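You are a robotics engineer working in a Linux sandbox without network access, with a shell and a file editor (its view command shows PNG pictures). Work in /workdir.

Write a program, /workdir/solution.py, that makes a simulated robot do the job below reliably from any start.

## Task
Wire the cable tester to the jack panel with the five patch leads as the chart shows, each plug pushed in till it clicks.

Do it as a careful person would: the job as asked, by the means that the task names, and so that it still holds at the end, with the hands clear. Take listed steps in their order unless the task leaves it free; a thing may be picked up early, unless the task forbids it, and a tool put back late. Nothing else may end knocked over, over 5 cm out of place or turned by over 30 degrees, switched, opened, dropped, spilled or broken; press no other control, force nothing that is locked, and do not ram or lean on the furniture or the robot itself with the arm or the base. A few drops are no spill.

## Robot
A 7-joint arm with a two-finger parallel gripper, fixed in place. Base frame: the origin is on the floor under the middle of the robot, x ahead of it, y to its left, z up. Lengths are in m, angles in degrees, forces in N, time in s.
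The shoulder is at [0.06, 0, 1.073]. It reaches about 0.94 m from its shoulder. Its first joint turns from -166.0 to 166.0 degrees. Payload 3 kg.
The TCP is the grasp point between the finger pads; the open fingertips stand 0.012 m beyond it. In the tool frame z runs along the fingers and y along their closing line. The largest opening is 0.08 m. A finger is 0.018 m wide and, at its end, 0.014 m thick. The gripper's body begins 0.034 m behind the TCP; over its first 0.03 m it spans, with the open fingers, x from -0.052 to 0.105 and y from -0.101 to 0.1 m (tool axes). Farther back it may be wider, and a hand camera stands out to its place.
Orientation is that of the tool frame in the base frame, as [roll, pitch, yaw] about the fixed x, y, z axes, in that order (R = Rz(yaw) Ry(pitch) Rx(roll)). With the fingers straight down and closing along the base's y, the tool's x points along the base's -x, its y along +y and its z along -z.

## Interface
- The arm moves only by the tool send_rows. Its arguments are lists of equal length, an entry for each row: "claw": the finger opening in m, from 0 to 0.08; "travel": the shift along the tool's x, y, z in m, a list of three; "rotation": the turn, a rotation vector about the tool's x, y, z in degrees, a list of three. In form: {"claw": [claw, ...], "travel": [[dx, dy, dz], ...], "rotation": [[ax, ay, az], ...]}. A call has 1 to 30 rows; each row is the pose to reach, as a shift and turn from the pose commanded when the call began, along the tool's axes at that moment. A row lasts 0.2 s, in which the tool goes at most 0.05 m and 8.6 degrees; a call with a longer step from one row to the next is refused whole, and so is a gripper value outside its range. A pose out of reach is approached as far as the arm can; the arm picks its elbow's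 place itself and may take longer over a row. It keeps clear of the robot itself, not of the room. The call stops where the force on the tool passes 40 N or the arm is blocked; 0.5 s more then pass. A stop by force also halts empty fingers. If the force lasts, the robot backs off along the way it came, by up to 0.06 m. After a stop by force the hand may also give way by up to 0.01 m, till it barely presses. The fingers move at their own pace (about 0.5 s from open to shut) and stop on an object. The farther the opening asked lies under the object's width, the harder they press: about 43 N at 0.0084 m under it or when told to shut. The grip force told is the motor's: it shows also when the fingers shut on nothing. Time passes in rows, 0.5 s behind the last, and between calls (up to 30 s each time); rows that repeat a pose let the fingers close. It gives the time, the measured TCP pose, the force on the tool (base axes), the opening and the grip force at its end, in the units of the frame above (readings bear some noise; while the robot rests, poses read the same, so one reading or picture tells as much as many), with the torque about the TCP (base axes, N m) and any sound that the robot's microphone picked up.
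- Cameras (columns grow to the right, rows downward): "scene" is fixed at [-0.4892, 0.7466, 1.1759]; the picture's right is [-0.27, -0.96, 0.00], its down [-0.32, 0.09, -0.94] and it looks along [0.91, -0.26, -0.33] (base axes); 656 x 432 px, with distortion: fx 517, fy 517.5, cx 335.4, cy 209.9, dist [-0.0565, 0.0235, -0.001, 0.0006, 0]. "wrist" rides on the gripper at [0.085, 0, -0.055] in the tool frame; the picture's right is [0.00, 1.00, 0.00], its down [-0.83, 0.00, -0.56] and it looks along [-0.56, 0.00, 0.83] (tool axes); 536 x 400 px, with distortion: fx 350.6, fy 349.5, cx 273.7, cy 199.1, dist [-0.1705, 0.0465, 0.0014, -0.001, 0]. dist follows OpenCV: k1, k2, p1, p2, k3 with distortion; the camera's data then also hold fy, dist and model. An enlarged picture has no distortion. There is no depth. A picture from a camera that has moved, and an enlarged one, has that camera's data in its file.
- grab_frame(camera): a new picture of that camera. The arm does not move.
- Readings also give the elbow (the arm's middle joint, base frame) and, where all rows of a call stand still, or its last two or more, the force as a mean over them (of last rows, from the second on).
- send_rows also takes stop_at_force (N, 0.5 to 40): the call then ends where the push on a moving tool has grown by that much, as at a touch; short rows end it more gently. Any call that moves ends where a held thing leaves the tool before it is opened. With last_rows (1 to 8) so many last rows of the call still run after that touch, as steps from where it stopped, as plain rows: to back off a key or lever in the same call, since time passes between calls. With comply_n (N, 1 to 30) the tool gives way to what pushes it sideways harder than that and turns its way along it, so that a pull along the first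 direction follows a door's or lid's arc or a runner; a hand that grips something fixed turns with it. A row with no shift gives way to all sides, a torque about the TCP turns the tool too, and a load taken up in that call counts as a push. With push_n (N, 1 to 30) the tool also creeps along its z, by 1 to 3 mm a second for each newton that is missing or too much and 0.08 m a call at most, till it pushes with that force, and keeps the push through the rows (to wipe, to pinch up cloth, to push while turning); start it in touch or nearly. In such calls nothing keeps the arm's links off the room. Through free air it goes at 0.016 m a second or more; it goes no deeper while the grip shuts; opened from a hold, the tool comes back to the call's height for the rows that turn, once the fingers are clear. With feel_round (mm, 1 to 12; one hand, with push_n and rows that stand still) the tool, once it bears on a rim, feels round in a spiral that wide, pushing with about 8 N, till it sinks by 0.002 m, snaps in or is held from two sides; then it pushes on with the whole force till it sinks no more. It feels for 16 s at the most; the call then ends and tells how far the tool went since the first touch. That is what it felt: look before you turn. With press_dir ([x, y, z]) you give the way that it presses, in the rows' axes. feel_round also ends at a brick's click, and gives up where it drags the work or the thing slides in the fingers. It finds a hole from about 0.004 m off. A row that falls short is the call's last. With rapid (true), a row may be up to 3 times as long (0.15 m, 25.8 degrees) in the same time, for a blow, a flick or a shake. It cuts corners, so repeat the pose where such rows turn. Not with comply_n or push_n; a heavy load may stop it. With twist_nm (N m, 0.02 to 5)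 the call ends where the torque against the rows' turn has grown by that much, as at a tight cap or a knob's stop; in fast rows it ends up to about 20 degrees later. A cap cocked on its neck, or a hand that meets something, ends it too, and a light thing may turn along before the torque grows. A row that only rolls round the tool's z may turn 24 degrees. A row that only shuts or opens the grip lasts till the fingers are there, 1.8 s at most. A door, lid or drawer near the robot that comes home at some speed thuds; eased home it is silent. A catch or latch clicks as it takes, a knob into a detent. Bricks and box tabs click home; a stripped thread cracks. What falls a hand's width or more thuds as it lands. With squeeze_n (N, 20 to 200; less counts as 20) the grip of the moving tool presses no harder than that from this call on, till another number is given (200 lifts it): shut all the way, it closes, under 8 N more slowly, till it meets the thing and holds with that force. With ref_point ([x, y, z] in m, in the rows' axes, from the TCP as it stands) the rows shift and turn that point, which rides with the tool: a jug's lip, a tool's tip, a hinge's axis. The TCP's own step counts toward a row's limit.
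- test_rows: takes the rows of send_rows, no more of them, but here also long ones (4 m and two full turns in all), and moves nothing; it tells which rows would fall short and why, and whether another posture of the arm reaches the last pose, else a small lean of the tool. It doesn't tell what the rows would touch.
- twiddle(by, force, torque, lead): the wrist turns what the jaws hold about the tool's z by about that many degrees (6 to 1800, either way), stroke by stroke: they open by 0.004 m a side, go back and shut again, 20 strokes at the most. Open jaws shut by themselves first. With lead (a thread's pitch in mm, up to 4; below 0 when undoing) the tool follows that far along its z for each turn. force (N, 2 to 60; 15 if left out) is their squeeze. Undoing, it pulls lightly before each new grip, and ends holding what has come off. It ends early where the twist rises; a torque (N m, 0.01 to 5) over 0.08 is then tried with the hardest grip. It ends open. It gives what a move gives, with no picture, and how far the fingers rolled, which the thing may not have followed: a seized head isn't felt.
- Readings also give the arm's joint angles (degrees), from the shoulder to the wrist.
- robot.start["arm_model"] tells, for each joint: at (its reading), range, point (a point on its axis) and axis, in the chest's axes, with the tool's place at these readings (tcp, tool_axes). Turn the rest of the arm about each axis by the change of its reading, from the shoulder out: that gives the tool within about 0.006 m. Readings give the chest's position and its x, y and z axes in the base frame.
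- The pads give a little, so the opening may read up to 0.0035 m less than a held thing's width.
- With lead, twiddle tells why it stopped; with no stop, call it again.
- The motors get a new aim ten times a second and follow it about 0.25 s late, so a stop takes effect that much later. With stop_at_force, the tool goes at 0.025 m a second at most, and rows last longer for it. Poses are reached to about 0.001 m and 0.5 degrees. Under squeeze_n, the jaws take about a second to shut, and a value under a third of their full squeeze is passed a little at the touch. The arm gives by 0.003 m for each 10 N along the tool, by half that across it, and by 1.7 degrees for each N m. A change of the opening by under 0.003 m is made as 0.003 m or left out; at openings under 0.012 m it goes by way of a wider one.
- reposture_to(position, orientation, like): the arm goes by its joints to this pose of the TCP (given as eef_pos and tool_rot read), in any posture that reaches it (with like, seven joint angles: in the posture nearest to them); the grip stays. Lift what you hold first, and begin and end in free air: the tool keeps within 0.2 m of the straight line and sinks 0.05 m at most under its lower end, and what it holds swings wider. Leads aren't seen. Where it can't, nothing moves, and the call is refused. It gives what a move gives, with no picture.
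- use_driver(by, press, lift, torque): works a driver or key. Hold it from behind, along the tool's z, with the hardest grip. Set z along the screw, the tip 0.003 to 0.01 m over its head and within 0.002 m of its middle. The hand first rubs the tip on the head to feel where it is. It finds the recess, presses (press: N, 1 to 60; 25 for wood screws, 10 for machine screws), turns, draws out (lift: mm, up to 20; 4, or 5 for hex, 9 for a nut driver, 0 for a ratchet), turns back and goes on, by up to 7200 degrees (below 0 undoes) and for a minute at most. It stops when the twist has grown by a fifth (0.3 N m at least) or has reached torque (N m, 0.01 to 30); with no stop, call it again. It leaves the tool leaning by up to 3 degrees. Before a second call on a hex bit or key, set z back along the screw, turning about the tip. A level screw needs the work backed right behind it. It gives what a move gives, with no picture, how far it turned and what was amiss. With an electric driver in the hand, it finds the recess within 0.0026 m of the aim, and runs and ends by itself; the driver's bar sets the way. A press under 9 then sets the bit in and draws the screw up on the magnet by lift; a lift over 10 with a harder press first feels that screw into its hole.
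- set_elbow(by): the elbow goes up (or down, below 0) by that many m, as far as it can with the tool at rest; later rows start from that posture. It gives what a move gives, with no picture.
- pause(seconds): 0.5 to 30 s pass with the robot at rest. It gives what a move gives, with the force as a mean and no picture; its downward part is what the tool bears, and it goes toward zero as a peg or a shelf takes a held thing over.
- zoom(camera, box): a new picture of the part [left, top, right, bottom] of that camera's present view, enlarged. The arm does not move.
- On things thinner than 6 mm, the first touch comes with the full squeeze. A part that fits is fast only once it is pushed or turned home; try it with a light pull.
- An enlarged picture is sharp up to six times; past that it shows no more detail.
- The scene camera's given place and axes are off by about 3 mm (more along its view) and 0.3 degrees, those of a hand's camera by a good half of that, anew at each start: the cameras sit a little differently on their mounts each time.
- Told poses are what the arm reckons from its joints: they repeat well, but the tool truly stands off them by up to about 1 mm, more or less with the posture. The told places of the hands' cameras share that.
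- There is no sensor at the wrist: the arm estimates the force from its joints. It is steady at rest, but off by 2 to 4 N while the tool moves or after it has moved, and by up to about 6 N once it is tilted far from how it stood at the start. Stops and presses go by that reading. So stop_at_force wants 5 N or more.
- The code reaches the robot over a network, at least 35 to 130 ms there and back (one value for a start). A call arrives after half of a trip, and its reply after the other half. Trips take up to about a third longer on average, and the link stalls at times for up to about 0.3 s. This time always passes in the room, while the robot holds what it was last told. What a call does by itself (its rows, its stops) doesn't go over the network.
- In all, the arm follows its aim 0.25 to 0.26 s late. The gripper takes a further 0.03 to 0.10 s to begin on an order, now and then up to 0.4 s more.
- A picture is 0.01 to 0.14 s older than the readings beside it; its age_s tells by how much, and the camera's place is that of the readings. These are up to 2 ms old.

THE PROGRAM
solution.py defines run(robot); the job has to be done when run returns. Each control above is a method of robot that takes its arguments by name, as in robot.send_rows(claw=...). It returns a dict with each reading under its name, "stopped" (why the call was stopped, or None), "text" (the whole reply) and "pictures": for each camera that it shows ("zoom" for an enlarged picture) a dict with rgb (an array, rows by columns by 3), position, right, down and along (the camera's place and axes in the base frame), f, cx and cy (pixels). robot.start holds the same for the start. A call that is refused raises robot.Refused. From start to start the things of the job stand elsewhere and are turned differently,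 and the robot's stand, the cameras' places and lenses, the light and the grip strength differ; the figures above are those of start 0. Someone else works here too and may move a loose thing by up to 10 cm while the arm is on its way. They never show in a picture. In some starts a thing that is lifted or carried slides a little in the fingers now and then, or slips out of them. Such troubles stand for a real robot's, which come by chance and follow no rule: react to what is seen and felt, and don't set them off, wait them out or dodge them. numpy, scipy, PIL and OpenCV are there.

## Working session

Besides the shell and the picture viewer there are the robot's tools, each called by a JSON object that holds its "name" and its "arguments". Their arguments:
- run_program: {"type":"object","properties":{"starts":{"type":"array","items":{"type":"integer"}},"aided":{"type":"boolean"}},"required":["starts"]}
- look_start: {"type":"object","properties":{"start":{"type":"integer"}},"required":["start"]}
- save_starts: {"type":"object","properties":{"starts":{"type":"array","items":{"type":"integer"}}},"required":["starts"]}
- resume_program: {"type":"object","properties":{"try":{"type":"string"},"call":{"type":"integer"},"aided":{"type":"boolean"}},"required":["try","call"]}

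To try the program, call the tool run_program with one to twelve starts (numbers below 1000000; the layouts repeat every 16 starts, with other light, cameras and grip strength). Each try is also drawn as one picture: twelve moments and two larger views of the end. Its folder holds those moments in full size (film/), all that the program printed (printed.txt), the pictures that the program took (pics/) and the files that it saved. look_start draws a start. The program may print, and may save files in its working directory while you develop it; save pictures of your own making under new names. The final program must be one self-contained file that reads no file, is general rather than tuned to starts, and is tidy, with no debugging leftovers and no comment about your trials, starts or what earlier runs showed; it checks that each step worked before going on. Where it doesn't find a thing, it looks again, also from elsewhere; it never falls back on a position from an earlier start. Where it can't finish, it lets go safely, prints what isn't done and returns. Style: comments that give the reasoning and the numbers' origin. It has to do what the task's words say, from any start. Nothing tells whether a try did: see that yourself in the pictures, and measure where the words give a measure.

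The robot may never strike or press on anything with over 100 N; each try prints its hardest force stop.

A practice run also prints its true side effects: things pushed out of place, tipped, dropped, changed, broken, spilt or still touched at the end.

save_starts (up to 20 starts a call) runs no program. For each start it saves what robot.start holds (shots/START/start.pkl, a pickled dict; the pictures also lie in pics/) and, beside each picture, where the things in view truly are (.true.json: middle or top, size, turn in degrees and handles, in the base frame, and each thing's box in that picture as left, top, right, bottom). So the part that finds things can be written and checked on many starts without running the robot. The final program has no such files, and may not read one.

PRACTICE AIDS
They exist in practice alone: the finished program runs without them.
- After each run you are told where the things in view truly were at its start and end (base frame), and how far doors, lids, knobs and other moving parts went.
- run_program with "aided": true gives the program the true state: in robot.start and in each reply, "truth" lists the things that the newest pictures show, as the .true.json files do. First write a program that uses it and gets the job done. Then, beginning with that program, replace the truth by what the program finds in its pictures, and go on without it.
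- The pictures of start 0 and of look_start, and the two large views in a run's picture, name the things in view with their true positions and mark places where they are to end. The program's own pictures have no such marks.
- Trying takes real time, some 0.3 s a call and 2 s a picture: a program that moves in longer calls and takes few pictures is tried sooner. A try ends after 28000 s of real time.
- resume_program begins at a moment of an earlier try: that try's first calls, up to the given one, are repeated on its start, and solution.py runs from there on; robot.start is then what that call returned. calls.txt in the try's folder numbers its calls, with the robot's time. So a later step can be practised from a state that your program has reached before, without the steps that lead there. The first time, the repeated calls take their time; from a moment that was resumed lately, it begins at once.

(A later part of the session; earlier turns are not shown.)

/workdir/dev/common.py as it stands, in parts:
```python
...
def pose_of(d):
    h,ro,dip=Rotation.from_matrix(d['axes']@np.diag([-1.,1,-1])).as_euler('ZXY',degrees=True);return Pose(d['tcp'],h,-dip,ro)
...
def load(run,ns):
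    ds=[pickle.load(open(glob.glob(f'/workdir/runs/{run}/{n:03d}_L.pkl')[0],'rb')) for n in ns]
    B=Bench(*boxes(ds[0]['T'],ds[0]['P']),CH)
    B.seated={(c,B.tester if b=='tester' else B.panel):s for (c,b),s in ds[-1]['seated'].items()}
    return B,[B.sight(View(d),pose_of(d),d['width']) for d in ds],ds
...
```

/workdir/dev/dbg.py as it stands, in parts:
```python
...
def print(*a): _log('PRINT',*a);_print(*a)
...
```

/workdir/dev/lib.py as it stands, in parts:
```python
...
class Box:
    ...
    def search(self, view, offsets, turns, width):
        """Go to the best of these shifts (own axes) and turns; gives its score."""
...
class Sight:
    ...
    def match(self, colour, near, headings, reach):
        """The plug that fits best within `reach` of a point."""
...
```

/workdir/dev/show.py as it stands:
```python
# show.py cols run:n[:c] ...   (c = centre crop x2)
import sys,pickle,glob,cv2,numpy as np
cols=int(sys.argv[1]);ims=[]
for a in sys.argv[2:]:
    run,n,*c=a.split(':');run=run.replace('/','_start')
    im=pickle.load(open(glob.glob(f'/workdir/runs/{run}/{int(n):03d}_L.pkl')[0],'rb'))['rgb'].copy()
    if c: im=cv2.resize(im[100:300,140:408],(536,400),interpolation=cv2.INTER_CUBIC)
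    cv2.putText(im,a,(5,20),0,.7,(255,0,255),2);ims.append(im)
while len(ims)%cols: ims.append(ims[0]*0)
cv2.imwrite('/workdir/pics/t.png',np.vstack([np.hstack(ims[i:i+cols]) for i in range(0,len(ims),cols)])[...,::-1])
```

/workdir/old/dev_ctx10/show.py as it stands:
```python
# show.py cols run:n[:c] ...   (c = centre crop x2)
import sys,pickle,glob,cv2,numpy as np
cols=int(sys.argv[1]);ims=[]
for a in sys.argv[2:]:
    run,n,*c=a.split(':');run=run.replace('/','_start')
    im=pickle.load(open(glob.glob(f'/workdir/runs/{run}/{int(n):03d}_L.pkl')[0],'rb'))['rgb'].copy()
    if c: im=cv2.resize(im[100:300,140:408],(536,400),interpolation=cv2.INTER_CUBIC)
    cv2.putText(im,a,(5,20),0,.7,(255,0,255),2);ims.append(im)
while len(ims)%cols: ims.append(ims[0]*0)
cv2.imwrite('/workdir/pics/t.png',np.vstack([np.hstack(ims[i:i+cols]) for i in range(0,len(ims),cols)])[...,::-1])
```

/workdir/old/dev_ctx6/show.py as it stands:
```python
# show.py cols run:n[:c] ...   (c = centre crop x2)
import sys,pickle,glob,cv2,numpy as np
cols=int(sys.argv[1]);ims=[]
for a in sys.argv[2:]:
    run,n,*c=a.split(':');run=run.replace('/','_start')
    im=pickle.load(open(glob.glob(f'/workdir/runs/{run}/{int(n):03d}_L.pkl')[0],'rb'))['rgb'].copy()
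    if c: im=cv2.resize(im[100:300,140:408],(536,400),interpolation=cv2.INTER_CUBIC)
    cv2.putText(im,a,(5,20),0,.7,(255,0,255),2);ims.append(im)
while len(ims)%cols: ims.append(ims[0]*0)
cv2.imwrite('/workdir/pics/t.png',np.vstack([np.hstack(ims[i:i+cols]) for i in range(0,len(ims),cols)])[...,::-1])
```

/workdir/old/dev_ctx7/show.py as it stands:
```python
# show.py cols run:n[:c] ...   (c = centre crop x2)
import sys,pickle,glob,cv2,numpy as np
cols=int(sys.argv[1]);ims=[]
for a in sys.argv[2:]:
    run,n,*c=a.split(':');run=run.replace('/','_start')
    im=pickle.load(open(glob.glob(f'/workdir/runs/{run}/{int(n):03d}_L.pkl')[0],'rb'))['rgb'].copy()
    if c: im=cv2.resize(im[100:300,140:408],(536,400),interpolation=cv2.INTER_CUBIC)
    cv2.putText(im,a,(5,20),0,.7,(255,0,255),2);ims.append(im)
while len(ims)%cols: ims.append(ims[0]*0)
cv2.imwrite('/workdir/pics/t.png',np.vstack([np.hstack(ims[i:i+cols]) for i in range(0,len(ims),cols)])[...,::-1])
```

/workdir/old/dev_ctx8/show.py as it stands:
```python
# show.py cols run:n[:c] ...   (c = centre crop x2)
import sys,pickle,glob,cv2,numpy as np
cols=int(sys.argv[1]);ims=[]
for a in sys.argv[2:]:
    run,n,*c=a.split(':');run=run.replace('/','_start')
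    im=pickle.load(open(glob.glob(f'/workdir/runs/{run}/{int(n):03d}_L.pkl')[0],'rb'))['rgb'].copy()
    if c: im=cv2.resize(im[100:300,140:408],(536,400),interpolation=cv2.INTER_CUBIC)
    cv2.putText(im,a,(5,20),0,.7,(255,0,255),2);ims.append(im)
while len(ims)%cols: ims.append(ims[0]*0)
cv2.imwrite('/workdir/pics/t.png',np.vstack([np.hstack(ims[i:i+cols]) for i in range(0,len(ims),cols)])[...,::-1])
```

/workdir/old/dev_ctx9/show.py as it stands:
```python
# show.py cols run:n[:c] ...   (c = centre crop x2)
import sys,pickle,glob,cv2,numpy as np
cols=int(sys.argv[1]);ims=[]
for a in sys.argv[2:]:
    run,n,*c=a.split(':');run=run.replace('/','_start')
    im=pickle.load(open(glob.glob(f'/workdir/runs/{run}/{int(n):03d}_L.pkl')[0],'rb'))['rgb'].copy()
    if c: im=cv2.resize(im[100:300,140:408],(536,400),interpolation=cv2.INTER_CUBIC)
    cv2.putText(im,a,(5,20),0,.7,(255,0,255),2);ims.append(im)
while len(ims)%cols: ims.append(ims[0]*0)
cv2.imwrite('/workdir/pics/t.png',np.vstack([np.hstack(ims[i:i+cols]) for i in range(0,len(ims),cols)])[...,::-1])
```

```bash
cd /workdir; sed -n 1,26p runs/071_start188/log.txt | grep -v "STOPPED.*sank" | cut -c1-170; echo; sed -n 1,20p runs/071_start172/log.txt | cut -c1-170; echo; sed -n 1,14p runs/071_start220/log.txt | cut -c1-190; grep -A3 "lay tester -1.0 0.34" runs/071_start{140,156,204}/log.txt | grep push | cut -c1-150
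```

```text
[30s #9 c23] survey 3 seated  | r[-150,196]h167 r[-139,251]h167 y[-68,37]h178 y[-66,93]h176 b[-106,-386]h-174 b[-100,-442]h-172 w[-111,-173]h-107 w[-58,-190]h-109 g[-95,-
[42s #10 c26]  close yellow sc 0.93 moved [ 0.5 -0.5]
[42s #10 c26]  take yellow 180 -25 skew 0  twist -5
[53s #10 c32]   w 0.0135 F 41.6 dz 2.1 [-116,-31,164,158,-9,-33,18]
[55s #10 c33]   short [-7. -7.  1.] 0 [-112,-16,163,173,0,-33,10]
[55s #10 c33]  set down [-139, 40, -26]
[55s #10 c34]   short [ -8.  -6. -35.] 0 [-112,-16,163,172,-1,-33,11]
[57s #10 c35]   short [ -7.  -7. -47.] 0 [-112,-18,163,172,-1,-33,11]
[60s #10 c37]   short [ 0. -1. 88.] 0 [-59,-21,102,173,-40,-30,45]
[61s #10 c38]   short [-0.  0. 88.] 0 [-60,-21,102,173,-40,-30,45]
[62s #10 c39]   short [-0.  0. 88.] 0 [-60,-21,102,173,-40,-30,45]
[63s #10 c40]   short [-145.  125.  201.] 35 [-60,-21,102,173,-40,-30,45]
[75s #13 c47] survey 3 seated  | r[-150,196]h167 r[-139,250]h167 y[-66,93]h176 y[-110,49]h167 b[-106,-386]h-174 b[-100,-441]h-174 w[-110,-174]h-109 w[-58,-191]h-109 g[-95
[90s #14 c51]  close yellow sc 0.85 moved [ 0.5 -2.1]
[90s #14 c51]  take yellow 180 -25 skew 0 cord twist -32
[100s #14 c58]   w 0.003 F 41.4 dz 0.1 [-24,50,60,146,-120,49,118]
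[102s #14 c59]  set down [-95, 44, -28]
[107s #14 c63]   short [ 0.  1. 60.] 0 [-52,53,92,162,-104,59,106]
[123s #17 c72] survey 3 seated  | r[-150,195]h167 r[-139,250]h167 y[-67,92]h176 y[-148,66]h156 b[-106,-386]h-174 b[-101,-441]h-174 w[-110,-175]h-111 w[-58,-192]h-111 g[-9
[141s #18 c76]  close yellow sc 0.85 moved [0.3 0.7]
[141s #18 c76]  take yellow 0 25 skew 0  twist 155
[150s #18 c82]   w 0.0139 F 40.6 dz 0.1 [46,21,4,147,13,36,-170]
[150s #18 c82]  lay tester -1.0 0.34
[190s #18 c90]   push 30 4 False [12.3 -0.3  1.6] [34,27,27,152,36,-27,-26] 
[211s #18 c94]   push 30 6 False [12.6 -1.1 -3.9] [36,28,25,152,36,-28,-26] 
[233s #18 c99]   push 30 6 False [17.7  0.8 -9.6] [59,28,-3,154,8,-28,4] 

[28s #9 c23] survey 3 seated  | r[-147,197]h167 r[-136,252]h167 y[-69,37]h178 y[-62,93]h180 b[-110,-387]h-174 b[-104,-442]h-174 w[-111,-174]h-107 w[-58,-191]h-109 g[-99,-
[41s #10 c26]  close yellow sc 0.92 moved [-1.6 -0.6]
[41s #10 c26]  take yellow 180 -25 skew 0  twist -5
[51s #10 c32]   short [ 0. -1. -9.] 0 [56,29,-6,159,1,-33,8]
[51s #10 c32] PRINT Trying again, as the fingers did not get down beside the yellow plug.
[68s #13 c42] survey 3 seated  | r[-147,197]h169 r[-137,252]h167 y[-66,37]h180 y[-62,93]h180 b[-110,-386]h-174 b[-104,-442]h-174 w[-110,-174]h-109 w[-57,-191]h-109 g[-114
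[82s #14 c45]  close yellow sc 0.92 moved [ 2.7 -0.5]
[82s #14 c45]  take yellow 180 0 skew 15  twist 10
[90s #14 c51]   w 0.0137 F 37.6 dz -0.1 [34,23,10,148,-24,10,8]
[92s #14 c52]  set down [-136, 42, -26]
[109s #17 c64] survey 3 seated  | r[-136,252]h167 r[-147,197]h169 y[-136,47]h176 y[-64,92]h-178 b[-110,-387]h-174 b[-104,-442]h-174 w[-111,-176]h-109 w[-58,-193]h-107 g[-
[126s #18 c68]  close yellow sc 0.93 moved [ 1.7 -1.5]
[126s #18 c68]  take yellow 0 25 skew -30  twist 143
[137s #18 c75]   w 0.0139 F 37.5 dz 0.5 [42,21,4,147,21,36,-167]
[137s #18 c75]  lay tester -1.0 0.34
[159s #18 c84] STOPPED send_rows ['push_n', 'feel_round', 'press_dir'] stopped in row 3: it sank and bears again, or is held from two sides; the commanded pose is now the
[167s #18 c84]   push 30 4 False [25.7 -0.4 -3.8] [36,28,24,149,39,-26,-29] it sank and bears again, or is held from two sides; 
[170s #18 c89] STOPPED send_rows ['push_n', 'feel_round', 'press_dir'] stopped in row 3: the force on the tool passed its limit at 40 N (the readings are from after the s
[180s #18 c89]   push 30 6 False [23.5 -0.1  2. ] [58,23,5,146,52,-9,-35] the force on the tool passed its limit at 40 N (the 
[204s #18 c94]   push 30 6 False [24.1  0.4  3.7] [74,22,-13,146,44,1,-26] 

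[24s #9 c21] survey 3 seated  | r[-150,198]h167 r[-139,252]h167 y[-68,39]h178 y[-64,95]h176 b[-106,-386]h-174 b[-100,-442]h-174 w[-109,-173]h-109 w[-57,-191]h-109 g[-95,-528]h165 g[-109,-583
[37s #10 c24]  close yellow sc 0.9 moved [-0.   1.1]
[37s #10 c24]  take yellow 180 0 skew 0  twist -5
[45s #10 c30]   w 0.0136 F 42.8 dz -0.3 [40,23,5,149,-13,9,14]
[47s #10 c31]  set down [-144, 40, -26]
[64s #13 c43] survey 3 seated  | r[-149,197]h167 r[-138,252]h167 y[-65,94]h176 y[-144,42]h176 b[-105,-386]h-174 b[-100,-441]h-174 w[-57,-190]h-109 w[-109,-172]h-109 g[-95,-528]h165 g[-109,-5
[81s #14 c47]  close yellow sc 0.88 moved [4.2 1.4]
[81s #14 c47]  take yellow 0 25 skew 0  twist 174
[86s #14 c52] STOPPED send_rows ['stop_at_force'] stopped in row 5: the force on the tool changed by as much as was asked; the commanded pose now lies on the row's line, as far alo [-0.7, 1.
[88s #14 c52] PRINT Trying again, as the fingers did not get down beside the yellow plug.
[105s #17 c62] survey 3 seated  | r[-148,197]h167 r[-139,252]h167 y[-74,88]h-156 y[-136,38]h-152 b[-105,-386]h-174 b[-100,-442]h-174 w[-110,-173]h-109 w[-57,-191]h-109 g[-93,-529]h165 g[-109
[105s #17 c62]  HAUL yellow
[122s #18 c66]  take yellow 0 25 skew -30 cord twist -10
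[134s #18 c73]   w 0.0028 F 43.2 dz -0.7 [0,40,44,138,-126,25,108]
runs/071_start140/log.txt-[115s #14 c65] STOPPED send_rows ['push_n', 'feel_round', 'press_dir'] stopped in row 3: it sank and bears again, or is held
runs/071_start140/log.txt-[122s #14 c65]   push 30 4 False [18.5  0.4 -3.5] [38,28,23,150,38,-25,-27] it sank and bears again, or is held from two sid
runs/071_start140/log.txt-[134s #14 c70]   push 30 6 False [14.5  0.6  0.2] [61,22,1,147,51,-7,-33] it sank and bears again, or is held from two sides
runs/071_start156/log.txt-[156s #18 c82] STOPPED send_rows ['push_n', 'feel_round', 'press_dir'] stopped in row 3: it sank and bears again, or is held
runs/071_start156/log.txt-[161s #18 c82]   push 30 4 True [28.6  0.1 -0.1] [40,26,22,148,44,-21,-33] 
runs/071_start204/log.txt-[152s #18 c82] STOPPED send_rows ['push_n', 'feel_round', 'press_dir'] stopped in row 3: it sank and bears again, or is held
runs/071_start204/log.txt-[157s #18 c82]   push 30 4 False [19.8  0.  -3.8] [32,29,29,150,42,-25,-33] it sank and bears again, or is held from two sid
runs/071_start204/log.txt-[168s #18 c85]   push 30 6 True [26.   0.2 -0.4] [39,26,23,147,48,-20,-36] 
```

```bash
cd /workdir; python dev/show.py 3 071/220:10 071/220:14 071/188:10 071/188:14 071/188:18 071/172:15
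```

```text
(no output)
```

View /workdir/pics/t.png

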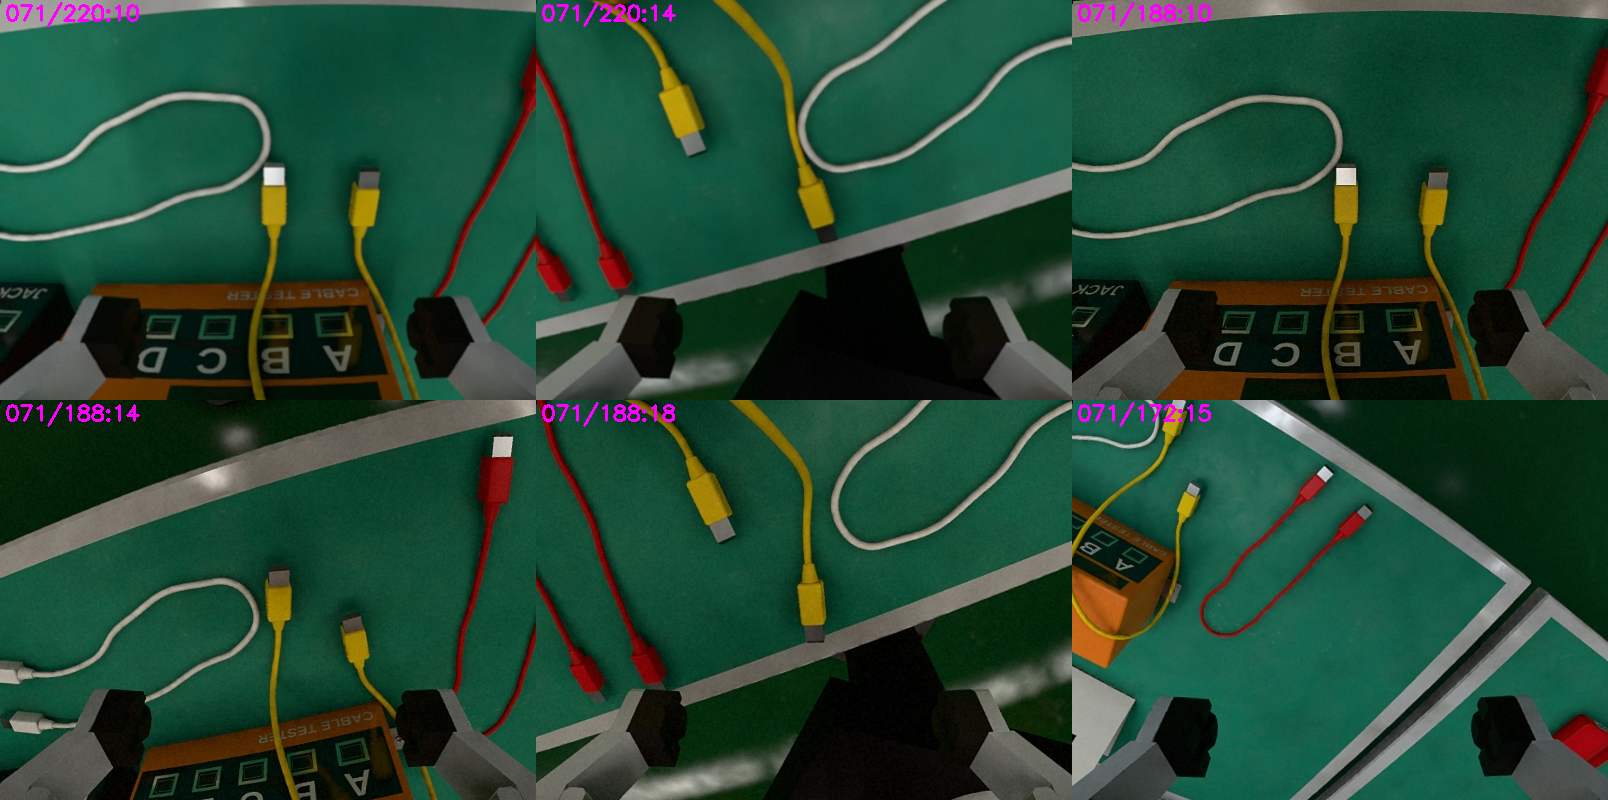

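```bash
cd /workdir; cat > dev/t_held.py <<'E'
from common import *
import re
rows=[]
for d in sorted(glob.glob('/workdir/runs/02[258]_start*')+glob.glob('/workdir/runs/06[3-9]_start*')):
    col=None
    for l in open(d+'/log.txt'):
        m=re.search(r'(take|UNPLUG) (\w+)',l)
        if m: col=m[2]
        m=re.match(r'\[\d+s #(\d+) c\d+\]   in hand \[(.*?)\] tilt (\S+) yaw (\S+) w (\S+)',l)
        if m: rows.append((d,int(m[1]),col,[float(x) for x in m[2].split()],float(m[3]),float(m[5])))
pickle.dump(rows,open('/workdir/dev/held.pkl','wb'));print(len(rows))
from PIL import Image,ImageDraw
rng=np.random.default_rng(0)
pick=[]
for lo,hi in ((0,72),(72,82),(82,87),(89,91),(94,99),(99,105),(105,140)):
    c=[r for r in rows if lo<=r[4]<hi];print(lo,hi,len(c));pick+=[c[i] for i in rng.permutation(len(c))[:3]]
im=Image.new('RGB',(7*240,3*300))
for k,r in enumerate(pick):
    d=pickle.load(open(f'{r[0]}/{r[1]:03d}_L.pkl','rb'));t=Image.fromarray(d['rgb']).crop((194,130,354,330)).resize((240,300),Image.BICUBIC)
    ImageDraw.Draw(t).text((2,2),f"{r[4]:.0f} {r[3]} hand{pose_of(d).tilt-25:.0f}",fill=(255,0,255));im.paste(t,(k//3*240,k%3*300))
im.save('/workdir/pics/t.png')
E
cd dev; python t_held.py
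```

```text
379
0 72 6
72 82 13
82 87 23
89 91 188
94 99 35
99 105 21
105 140 29
```

View /workdir/pics/t.png

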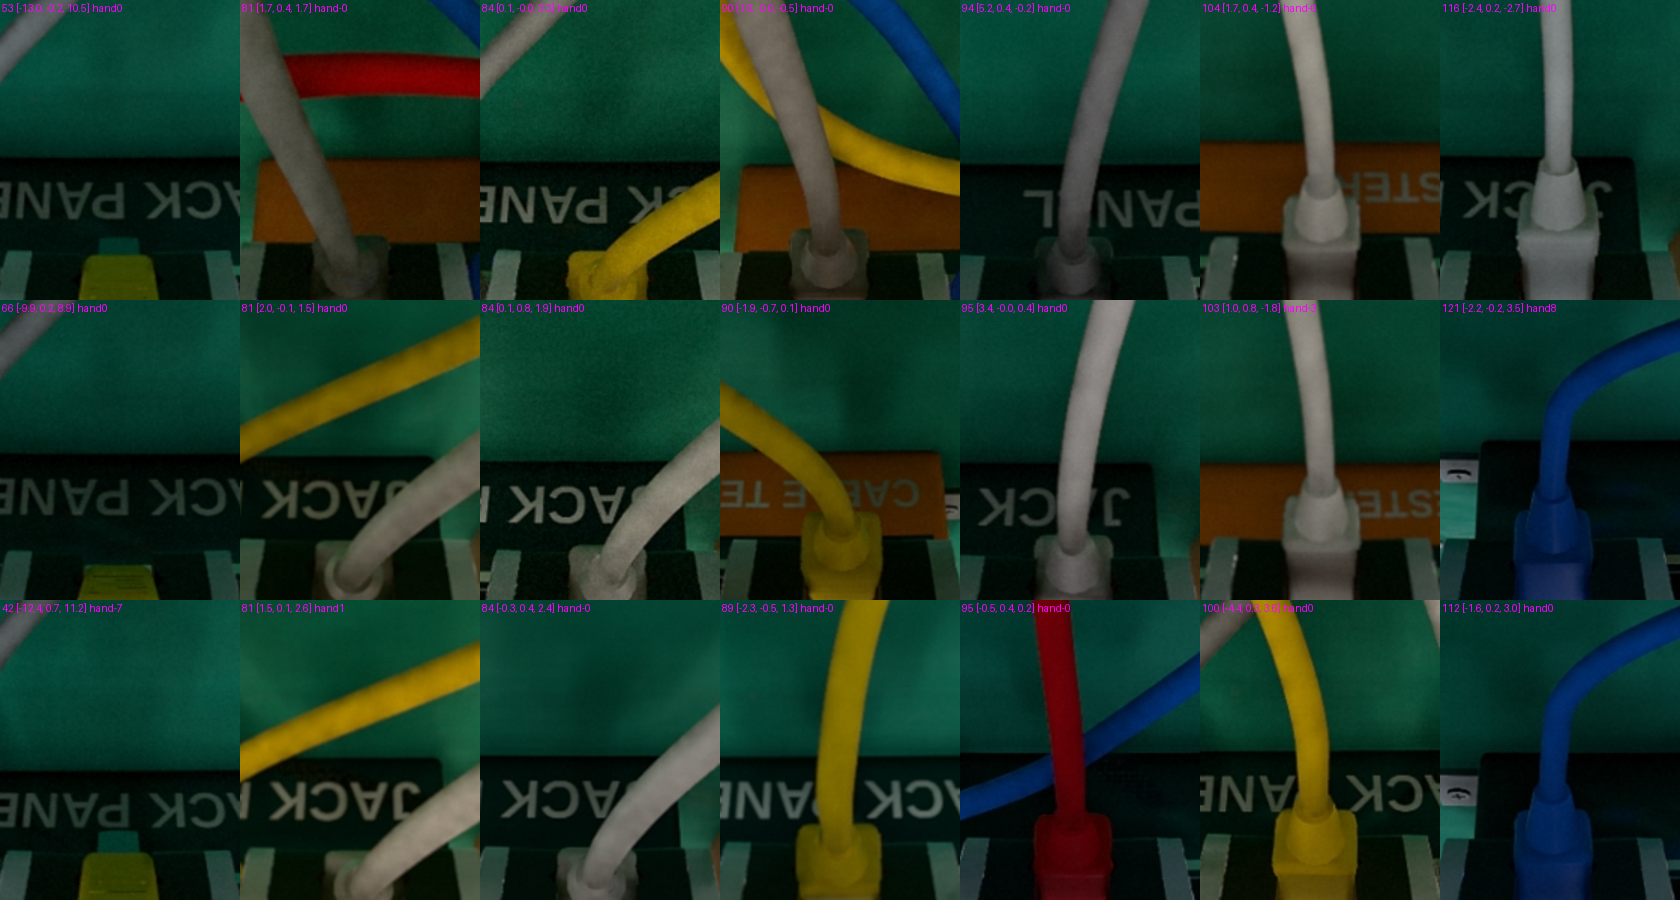

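```bash
cd /workdir && cat mk.sh && wc -l dev/p*.py && cat dev/p8_job.py
```

```text
#!/bin/sh
# ./mk.sh [extra dev files...] : solution.py = p1..p8 + extras
cd /workdir; cat dev/p[1-9]_*.py > dev/lib.py; cat dev/lib.py > solution.py
for f in "$@"; do cat dev/$f.py >> solution.py; done
python -m py_compile solution.py
  212 dev/p1_geom.py
  251 dev/p2_arm.py
  104 dev/p3_boxes.py
   79 dev/p4_plan.py
  234 dev/p5_see.py
  105 dev/p6_chart.py
  375 dev/p7_choose.py
  555 dev/p8_job.py
 1915 total


# ----------------------------------------------------------------- the job

BETWEEN_PLUGS = 0.024  # an opening with which the fingers fit between plugs in their jacks
PUSH_FORCE = 30   # N, the most that the arm keeps up by itself
# A plug may pivot between the pads and then wedges in its jack. Each push sets
# it some 4 degrees straighter, and the hand's pitch makes up for the rest. Below
# -11 degrees the hand would touch the tester's top.
PITCHES_NOSE_DOWN, PITCHES_NOSE_UP = (0, 4, 9, 4, -5), (-8, -11, -7, -11, 0)
PATIENCE = 4      # rounds for a lead's free end before the lead is laid anew
HAULS = 8         # enough to draw a lead along the whole bench
ROUNDS = 70       # ten plugs, and ample to spare for shifting and second tries


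class NothingToTake(Trouble):
    """The pictures show no way to go on."""


class Job:
    def __init__(self, robot):
        self.robot, self.arm = robot, Arm(robot)
        self.bench = None
        self.calibrated = False
        self.held = None  # the pinch in which a plug is held
        # What has been tried, so as to try otherwise: for each lead its layings,
        # and the rounds spent on its free end since the last of them.
        self.laid = collections.defaultdict(list)
        self.spent = collections.Counter()
        self.hauled = collections.Counter()
        self.sideways = collections.Counter()  # how often a lead's first plug lay on its side
        self.shifted = None  # the lead that has just been moved to where it can be taken

    # Finding the boxes and the chart.

    def look_from(self, pose):
        self.arm.claw = OPEN  # keeps the fingers at the picture's sides
        self.arm.travel(pose.pulled_in(0.33, 0.72))
        self.arm.unwind()
        self.calibrated = self.calibrated or self.arm.calibrate()
        return self.arm.look()

    def tester_views(self):
        """Pictures toward the tester: where the fixed camera shows it, else all round."""
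        def glimpses():
            yield tester_glimpse(View(self.robot.start["pictures"]["scene"]))
            for bearing in (0, 45, 90, -45, -90):
                ground = SHOULDER * (1, 1, 0) + 0.55 * level(bearing) + BENCH_Z * UP
                yield tester_glimpse(self.look_from(camera_pose(ground, bearing, 0.5)))

        for place in glimpses():
            for aside in (0, -20, 20) if place is not None else ():
                yield self.look_from(camera_pose(place, bearing_of(place) + aside, 0.38))

    def find_tester(self):
        tester = Box("tester", 5, 0.101, 0.10, 0.062)
        for view in self.tester_views():
            place = tester_glimpse(view)
            if place is not None and place_tester(tester, view, place) > 0.5:
                tester.search(view, grid(span(0.01, 0.002), span(0.012, 0.0015), [0.0]), span(5, 1), 1.0)
                if np.median(tester.fit(view)) > 0.4:
                    return tester
        raise Trouble("the tester was not found")

    def find_panel(self, tester):
        """The panel stands in line with the tester, on its right."""
        panel = Box("panel", 6, 0.113, 0.05, 0.049)
        for y, distance in ((-0.2, 0.36), (-0.3, 0.36), (-0.25, 0.42)):
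            view = self.look_from(camera_pose(tester.point(y=y), tester.heading, distance))
            panel.origin, panel.heading = tester.point(y=-0.3), tester.heading
            panel.search(view, grid(span(0.03, 0.002), span(0.09, 0.0015), [0.0]), span(6, 2), 1.0)
            # One jack astray, five bezels would still fit; so the worst one decides.
            if panel.fit(view).min() > 0.3:
                return panel
        raise Trouble("the jack panel was not found")

    def find_chart(self, tester):
        """The chart stands behind the boxes."""
        for y, height in itertools.product((-0.12, -0.04, -0.2), (0.11, 0.14)):
            chart = read_chart(self.look_from(
                camera_pose(tester.point(0.28, y, height), tester.heading, 0.42, 22)))
            if chart:
                return chart
        raise Trouble("the chart could not be read")

    def measure(self, box):
        """Fit the jacks from close by, as a plug has only a millimetre or two of play."""
        for aside in (0.0, 0.02, -0.02):
            pose = Pose(box.point(-0.085, aside, 0.085), box.heading, 15).unwound()
            self.arm.travel(pose.at_height(0.97))
            self.arm.move(pose)
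            met = box.fit(self.arm.look())
            self.arm.move(pose.at_height(0.97))
            if np.median(met) > 0.7:
                return
        raise Trouble(f"the jacks of the {box.name} could not be made out")

    def get_bearings(self):
        tester = self.find_tester()
        panel = self.find_panel(tester)
        chart = self.find_chart(tester)
        for box in (tester, panel):
            self.measure(box)
        self.bench = Bench(tester, panel, chart)

    # Looking for the leads.

    def sight_from(self, pose):
        view = self.look_from(pose)
        return self.bench.sight(view, self.arm.pose, self.arm.width)

    def overview(self, *places):
        """Sights of these places (x, y in the tester's axes), the nearest end first."""
        targets = sorted((self.bench.tester.point(x, y, -JACK_HEIGHT) for x, y in places), key=bearing_of)
        if bearing_of(self.arm.pose.position) > bearing_of(np.mean(targets, 0)):
            targets.reverse()
        return [self.sight_from(camera_pose(t, bearing_of(t), 0.42, -5)) for t in targets]

    def check_jacks(self, sights):
        """Strike off any plug that has been pulled out again; in doubt, a close look decides."""
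        bench = self.bench
        for end in list(bench.seated):
            if not any(bench.shown_in(*end, sight, 0.15) for sight in sights):
                close = self.sight_from(camera_pose(bench.seat(*end), end[1].heading, 0.26, -8))
                if not bench.shown_in(*end, close, 0.4):
                    del bench.seated[end]

    def survey(self):
        """Look over the whole bench; from further places too while a plug is missing."""
        bench = self.bench
        sights = self.overview((-0.05, 0.3), (-0.05, -0.11), (-0.05, -0.5))
        self.check_jacks(sights)
        bench.take_in(sights)
        for places in (((-0.12, -0.3), (-0.12, 0.1)), ((0.1, 0.3), (0.1, -0.56))):
            if len(bench.plugs) + len(bench.seated) < 2 * len(NAMES):
                bench.take_in(bench.sights + self.overview(*places))

    def look_down_at(self, point, heading):
        """A sight from just above a point, which also sharpens the plan; None if there is no room."""
        arm, bench = self.arm, self.bench
        outward = bearing_of(point)
        poses = [camera_pose(point, h, distance, tilt) for h, distance, tilt in
                 ((heading, 0.22, -8), (outward, 0.24, -5), (outward, 0.27, 12))]
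        pose = next((p for p in poses if bench.hand_fits(p, OPEN, 0.015)), None)
        if pose is None:
            return None
        arm.travel(pose.at_height(max(pose.position[2], TRAVEL_Z)))
        arm.unwind()
        arm.move(pose)
        sight = bench.sight(arm.look(), arm.pose, arm.width)
        bench.plan = Plan(bench.tester, bench.sights + [sight])
        return sight

    def look_closely(self, plug, heading):
        """The plug as it lies now; None if it is not there."""
        sight = self.look_down_at(plug.middle, heading)
        if sight is None:
            return plug
        seen = sight.plug_near(plug.colour, plug.middle)
        if seen and np.linalg.norm(seen.middle - plug.middle) < 0.012:
            seen.colour = plug.colour
            return seen
        # Lying against its partner, a plug has no clear outline; but it is still there.
        body = plug.middle + grid(span(0.009, 0.003), span(0.003, 0.003), [0.0]) @ plug.axes.T
        return plug if alike(sight.labels_at(body), plug.colour).mean() > 0.9 else None

    # Handling a plug.

    def holds(self, widths):
        return widths[0] < self.arm.width < widths[1]

    def take(self, pinch):
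        """Come down from above, gently at the last, and close the fingers."""
        arm, pose, name = self.arm, pinch.pose, NAMES[pinch.plug.colour]
        over = [pose.shifted(height * UP) for height in (0.08, 0.06, 0.045, 0.032, 0.022)]
        self.bench.failed.append(pose)  # till it has worked
        arm.claw = pinch.claw
        arm.rise(TRAVEL_Z)
        arm.travel(Pose(pose.position, pose.heading, pose.tilt).at_height(TRAVEL_Z).pulled_in(0.0, 0.75))
        arm.unwind()
        if not (arm.can_reach(over[0], over[-1], pose) and arm.move(*over)):
            raise Trouble(f"the {name} plug is out of reach")
        arm.settle(over[-1], 0.001)
        arm.move(pose, step=0.0025, stop_at_force=7)
        if pose.roll and arm.pose.near(pose, 0.007, 2.0):
            # The lower finger stands on the bench and rises as it closes; the hand follows down.
            arm.set_claw(HELD_AT_ALL[1])
            arm.move(pose, step=0.0025, stop_at_force=7)
        if not arm.pose.near(pose, 0.003, 2.0):
            raise Trouble(f"the fingers did not get down beside the {name} plug")
        arm.set_claw(0.0)
        if not self.holds(HELD_CORD if pinch.on_cord else HELD_AT_ALL):
            raise Trouble(f"the fingers missed the {name} plug")
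        self.bench.failed.pop()
        self.held = pinch

    def take_flat(self, pinch):
        """Take a plug by its sides; where it stands on an edge, with the hand rolled."""
        self.take(pinch)
        for roll in (ROLL, -ROLL):
            rolled = Pinch(pinch.plug, ROLLED_GRIP, pinch.skew, roll=roll)
            if not self.holds(HELD_FLAT) and self.bench.fits(rolled):
                self.let_go(rolled.claw)
                with contextlib.suppress(Trouble):  # the hand's low end may come down on a lead
                    self.take(rolled)
        if self.held is None:
            self.let_go(self.arm.width + 0.012)
            self.take(pinch)

    def check_hold(self, least_width):
        if self.arm.width < least_width:
            name, self.held = NAMES[self.held.plug.colour], None
            raise Trouble(f"the {name} plug slipped out of the fingers")

    def carry(self, *way):
        """Falling short of a way point does no harm; losing the plug or meeting something does."""
        arm, width = self.arm, self.arm.width
        while way and not (arm.move(*way, step=0.025, turn=6.0) or arm.reply["stopped"]):
            missed = min(way, key=lambda pose: np.linalg.norm(pose.position - arm.pose.position))
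            way = way[way.index(missed) + 1:]
        self.check_hold(width / 2)
        if arm.reply["stopped"]:
            raise Trouble(f"the arm was stopped: {arm.reply['stopped']}")

    def let_go(self, claw):
        """Open and draw back along the fingers, then rise."""
        arm = self.arm
        arm.set_claw(claw)
        self.held = None
        back = arm.pose.shifted(-0.03 * arm.axes[:, 2])
        arm.move(back, back.at_height(max(back.position[2], TRAVEL_Z)))
        arm.rise(TRAVEL_Z)

    def set_down(self, pose):
        self.carry(pose.shifted(0.02 * UP))
        self.arm.move(pose.shifted(0.002 * UP), step=0.004, stop_at_force=6)
        self.let_go(self.arm.width + 0.012)

    def take_for_wiring(self, plug):
        """True with the plug in the fingers, False if it has only been moved to a better place."""
        bench, planned = self.bench, self.bench.approach(plug)[0].pose
        seen = self.look_closely(plug, planned.heading)
        pinch, shift = bench.approach(seen) if seen else (None, None)
        if pinch is None:
            bench.failed.append(planned)
            raise Trouble(f"the {NAMES[plug.colour]} plug "
                          + ("cannot be gripped where it lies" if seen else "is not where it was"))
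        if shift is None:
            self.take_flat(pinch)
            return True
        self.take(pinch)
        up, over, down = pinch.shift_way(shift)
        self.carry(up, over)
        self.set_down(down)
        return False

    def haul(self, planned):
        """Draw a lead out by its cord; gently, as it may catch on the leads over it."""
        arm, colour = self.arm, planned.plug.colour
        self.hauled[colour] += 1
        self.look_down_at(planned.point, planned.pose.heading)
        pinch, shift = self.bench.hauling(colour)
        if pinch is None:
            self.bench.failed.append(planned.pose)
            raise Trouble(f"the {NAMES[colour]} cord cannot be gripped where it lies")
        self.take(pinch)
        up, over, down = pinch.shift_way(shift)
        if not arm.move(up, over, step=0.005, stop_at_force=10):
            self.bench.failed.append(pinch.pose)
        self.set_down(arm.pose.at_height(down.position[2]))

    def lay(self, laying):
        """Lift the lead till it hangs free, which untwists it, and lay it down."""
        arm, bench = self.arm, self.bench
        self.laid[self.held.plug.colour].append(laying)
        low = arm.pose.at_height(BENCH_Z + 0.07)
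        upright = Pose(low.position, low.heading)
        self.carry(low, upright.at_height(BENCH_Z + 0.13),
                   upright.at_height(BENCH_Z + 0.21).pulled_in(0.34, 0.72),
                   upright.at_height(BENCH_Z + HANG_HEIGHT + 0.01).pulled_in(0.36, 0.58))
        hanging, *down = [bench.holding(*place) for place in laying.way()]
        self.carry(*round_the_base(arm.pose, hanging))
        arm.unwind()
        arm.call(self.robot.pause, seconds=2)  # the swinging dies down
        self.carry(*down)

    def line_up(self, box, pitch):
        """Bring the held plug before its jack, and give the hand's pose there."""
        arm, ahead = self.arm, level(box.heading)
        # 10 mm of air allow for a plug that has slid forward in the fingers.
        middle = self.bench.jack(self.held.plug.colour, box) - (NOSE_END + 0.01) * ahead
        # Near the base, the wrist cannot always lean back as far as it is asked to.
        for tried in range(pitch, min(PITCHES_NOSE_UP) - 1, -5):
            ready = self.held.grip.pose(middle, box.heading, tried).unwound()
            self.carry(ready.shifted(-0.004 * ahead), ready)
            arm.settle(ready)
            if arm.pose.near(ready, 0.002, 1.5):
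                return ready
            if not arm.pose.near(ready, 0.02, 10):
                break
        raise Trouble(f"the arm fell short of the {box.name}")

    def push_in(self, box, pitch, spiral):
        """One push. Gives whether the plug clicked, and how far the hand rose to find the jack."""
        arm, ahead = self.arm, level(box.heading)
        ready = self.line_up(box, pitch)
        clicked = arm.push(ahead, PUSH_FORCE, spiral)
        depth, _, rise = (arm.pose.position - ready.position) @ box.axes
        if not clicked and depth > 0.0295:
            # A plug is home after 23 mm. This one is held so near its nose that
            # the fingers have met the box; the jack holds it while they go back.
            arm.set_claw(BETWEEN_PLUGS)
            arm.move(arm.pose.shifted(-0.007 * ahead))
            arm.set_claw(0.0)
            self.check_hold(HELD_AT_ALL[0])
            clicked = arm.push(ahead, PUSH_FORCE, 1)
        if not clicked:
            self.carry(arm.pose.shifted(((ready.position - arm.pose.position) @ ahead - 0.004) * ahead))
        return clicked, rise

    def plug_in(self, box, side):
        """Push the held plug into its jack of this box till it clicks."""
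        colour = self.held.plug.colour
        if not self.holds(HELD_FLAT):
            raise Trouble(f"the {NAMES[colour]} plug has turned in the fingers")
        clicked, rise = self.push_in(box, 0, 4)
        pitches = PITCHES_NOSE_DOWN if rise > -0.0005 else PITCHES_NOSE_UP
        if not (clicked or any(self.push_in(box, pitch, 6)[0] for pitch in pitches)):
            raise Trouble(f"the {NAMES[colour]} plug did not click into the {box.name}")
        self.bench.seated[colour, box] = side
        self.let_go(BETWEEN_PLUGS)

    def grip_in_jack(self, colour, box):
        arm = self.arm
        pinch = Pinch(Plug(colour, self.bench.seat(colour, box), box.heading), WIRING_GRIP, 0)
        back = pinch.pose.shifted(-0.03 * pinch.pose.axes[:, 2])
        arm.claw = BETWEEN_PLUGS
        arm.travel(back.at_height(TRAVEL_Z))
        arm.unwind()
        if not (arm.move(back) and arm.move(pinch.pose, step=0.0025, stop_at_force=7)):
            raise Trouble(f"the fingers did not get down beside the {NAMES[colour]} plug")
        arm.set_claw(0.0)
        if not self.holds(HELD_AT_ALL):
            raise Trouble(f"the fingers missed the {NAMES[colour]} plug")
        return pinch

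    def unplug(self, colour, box):
        """Take a plug out of its jack again."""
        arm = self.arm
        pinch, tugged = self.grip_in_jack(colour, box), arm.tugged
        arm.move(pinch.pose.shifted(-0.03 * level(box.heading)), step=0.004)
        arm.tugged = tugged  # this pop was meant
        self.held = pinch
        del self.bench.seated[colour, box]

    def press_home(self):
        """A tug may have drawn a plug out by less than the pictures show, so each is pushed again."""
        arm = self.arm
        arm.tugged = False
        ends = list(self.bench.seated)
        for colour, box in ends:
            with contextlib.suppress(Trouble):  # one that cannot be gripped does not hold up the rest
                gripped = self.grip_in_jack(colour, box).pose
                clicked = arm.push(level(box.heading), PUSH_FORCE, 1)
                # On a plug that was far out, the fingers reach the box before it is home.
                if not (clicked or arm.pose.near(gripped, 0.004, 10)) and ends.count((colour, box)) < 3:
                    ends.append((colour, box))
            self.let_go(BETWEEN_PLUGS)

    # The order of the work.

    def cheapest(self, choices):
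        """Of (cost, colour, laying, ...) the best; a laying that has been tried costs more."""
        def cost(choice):
            base, colour, laying = choice[:3]
            return base + sum(4 + (old.chord == laying.chord) for old in self.laid[colour]
                              if (old.box, old.side) == (laying.box, laying.side))

        return min(choices, key=cost, default=None)

    def park(self, sides):
        """Lay the held lead down beside the boxes. Let go before them, it would
        hang half over the bench's edge and might slide off."""
        bench, colour = self.bench, self.held.plug.colour
        choice = self.cheapest((cost, colour, laying) for side in sides
                               for cost, laying in bench.parkings(colour, side))
        if choice:
            laying = choice[2]
            self.lay(laying)
            self.set_down(bench.holding(*laying.end, BODY[2], laying.heading))

    def begin_lead(self):
        bench = self.bench
        openings = [(cost - 12 * (plug.colour == self.shifted), plug.colour, laying, plug)
                    for cost, plug, laying in bench.openings()]
        # A lead that cannot be had is drawn out before further leads are wired over it.
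        for colour in set(NAMES) - {opening[1] for opening in openings}:
            urgent = not openings or any(map(bench.before_boxes, bench.loose(colour)))
            if urgent and not bench.ends_in(colour) and self.hauled[colour] < HAULS:
                pinch, _ = bench.hauling(colour)
                if pinch:
                    return self.haul(pinch)
        choice = self.cheapest(openings)
        if choice is None:
            self.bench.failed.clear()  # with nothing else left, those are worth another try
            raise NothingToTake("no lead is in sight that could be taken")
        _, colour, laying, plug = choice
        again = colour == self.shifted
        self.spent[colour], self.shifted = 0, None
        if self.take_for_wiring(plug):
            self.first_end(colour, laying)
        elif not again:
            self.shifted = colour

    def first_end(self, colour, laying):
        if not self.holds(HELD_FLAT):
            # Its partner may lie better. If that is no help, the lead is laid down afresh.
            self.sideways[colour] += 1
            if self.sideways[colour] % 2 == 0:
                self.park((-1, 1))
            if self.held:
                self.bench.failed.append(self.held.pose)
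                self.let_go(self.held.claw)
            raise Trouble(f"the {NAMES[colour]} plug lay on its side")
        try:
            self.lay(laying)
            self.plug_in(laying.box, laying.side)
        except Trouble as trouble:
            if self.held and not isinstance(trouble, Caught):
                self.park([laying.side])
            raise

    def second_end(self, colour, box, side):
        arm, bench = self.arm, self.bench
        start, end = bench.tester.local(arm.pose.position)[1], bench.jack_y(colour, box)
        # High enough to pass over the plugs that are in already.
        self.carry(arm.pose.at_height(BENCH_Z + 0.12), bench.holding(-0.06, (start + end) / 2, 0.13, 0),
                   bench.holding(-0.05, end, 0.11, 0))
        self.plug_in(box, side)

    def finish_lead(self, colour):
        """Wire the free end; if it is not to be had, take the other out and lay the lead anew."""
        bench = self.bench
        first, = bench.ends_in(colour)
        side = bench.seated[colour, first]
        self.spent[colour] += 1
        free = next((plug for plug in bench.loose(colour) if bench.approach(plug)[0]), None)
        if free is None or self.spent[colour] > PATIENCE:
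            # A lead with a twist in it may lie down better the other way.
            choice = self.cheapest((cost + 2 * (way != side), colour, laying) for way in (-1, 1)
                                   for cost, laying in bench.layings(colour, way))
            if choice is None:
                raise NothingToTake(f"there is no room to lay the {NAMES[colour]} lead")
            self.spent[colour] = 0
            self.unplug(colour, first)
            self.first_end(colour, choice[2])
        elif self.take_for_wiring(free):
            if not self.holds(HELD_FLAT):
                self.spent[colour] = PATIENCE
                self.let_go(self.held.claw)
                raise Trouble(f"the {NAMES[colour]} plug lies on its side")
            self.second_end(colour, bench.panel if first is bench.tester else bench.tester, -side)

    def put_down(self):
        """Put what is held at the nearest free place before the boxes."""
        bench, pinch, here = self.bench, self.held, self.arm.pose
        colour = pinch.plug.colour
        heading, room = here.heading - pinch.grip.facing, bench.room(colour)
        spots = [Plug(colour, bench.on_mat(place), heading)
                 for place in grid([-0.08, -0.1, -0.12], np.arange(-0.6, 0.4, 0.02))]
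        poses = {spot: Pose(pinch.grip.pose(spot.middle, heading).position, here.heading, pinch.pose.tilt)
                 for spot in spots}
        spot = min(spots, key=lambda s: (not bench.hand_fits(poses[s], pinch.claw),
                                         not bench.free_place(s, room),
                                         np.linalg.norm(s.middle - here.position)))
        self.carry(here.at_height(max(here.position[2], BENCH_Z + 0.11)), poses[spot].shifted(0.1 * UP))
        self.set_down(poses[spot])

    def unhook(self):
        """A cord can catch on the ledge over a pad. It slips off when it pulls from the
        side, so the open hand goes gently both ways along the boxes, fingertips first."""
        arm, tester = self.arm, self.bench.tester

        def gently(pose):
            with contextlib.suppress(Caught):
                return arm.move(pose, step=0.025, stop_at_force=8)

        self.held = None
        arm.set_claw(arm.width + 0.012)
        for _ in range(3):
            low = Pose(tester.point(-0.1, tester.local(arm.pose.position)[1], 0.08), tester.heading).unwound()
            gently(arm.pose.at_height(low.position[2]))
            arm.claw = OPEN
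            for side in (1, -1):
                rolled = Pose(low.position, low.heading, 0, 35 * side)
                gently(rolled)
                gently(rolled.shifted(0.25 * side * tester.axes[:, 1]).pulled_in(0.33, 0.72))
            gently(low)
            # No cord that is in its jacks reaches this high.
            if gently(low.at_height(BENCH_Z + 0.36)):
                return

    def clear_hand(self, trouble):
        """After a trouble, get the hand empty and up in free air."""
        caught = isinstance(trouble, Caught)
        try:
            if self.held:
                self.put_down()
        except Trouble as further:
            caught |= isinstance(further, Caught)
        if not caught:
            with contextlib.suppress(Caught):
                return self.let_go(max(self.arm.claw, self.arm.width + 0.012))
        self.unhook()

    def missing(self):
        return [(colour, box) for colour in NAMES for box in self.bench.boxes
                if (colour, box) not in self.bench.seated]

    def wire_all(self):
        idle = 0
        for _ in range(ROUNDS):
            try:
                self.survey()
                begun = [colour for colour in NAMES if len(self.bench.ends_in(colour)) == 1]
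                if begun:
                    self.finish_lead(begun[0])
                elif self.missing():
                    self.begin_lead()
                elif self.arm.tugged:
                    self.press_home()
                else:
                    return
                idle = 0
            except (Trouble, self.robot.Refused) as trouble:
                idle = idle + 1 if isinstance(trouble, NothingToTake) else 0
                if idle == 3:
                    print(f"Giving up, as {trouble}.")
                    return
                print(f"Trying again, as {trouble}.")
                self.clear_hand(trouble)


def run(robot):
    job = Job(robot)
    try:
        job.get_bearings()
    except Trouble as trouble:
        print(f"Nothing is wired, as {trouble}.")
        return
    job.wire_all()
    for colour, box in job.missing():
        print(f"Not done: the {NAMES[colour]} lead is not in the {box.name}.")
    if not job.missing():
        print("All five leads are wired as the chart shows.")
```

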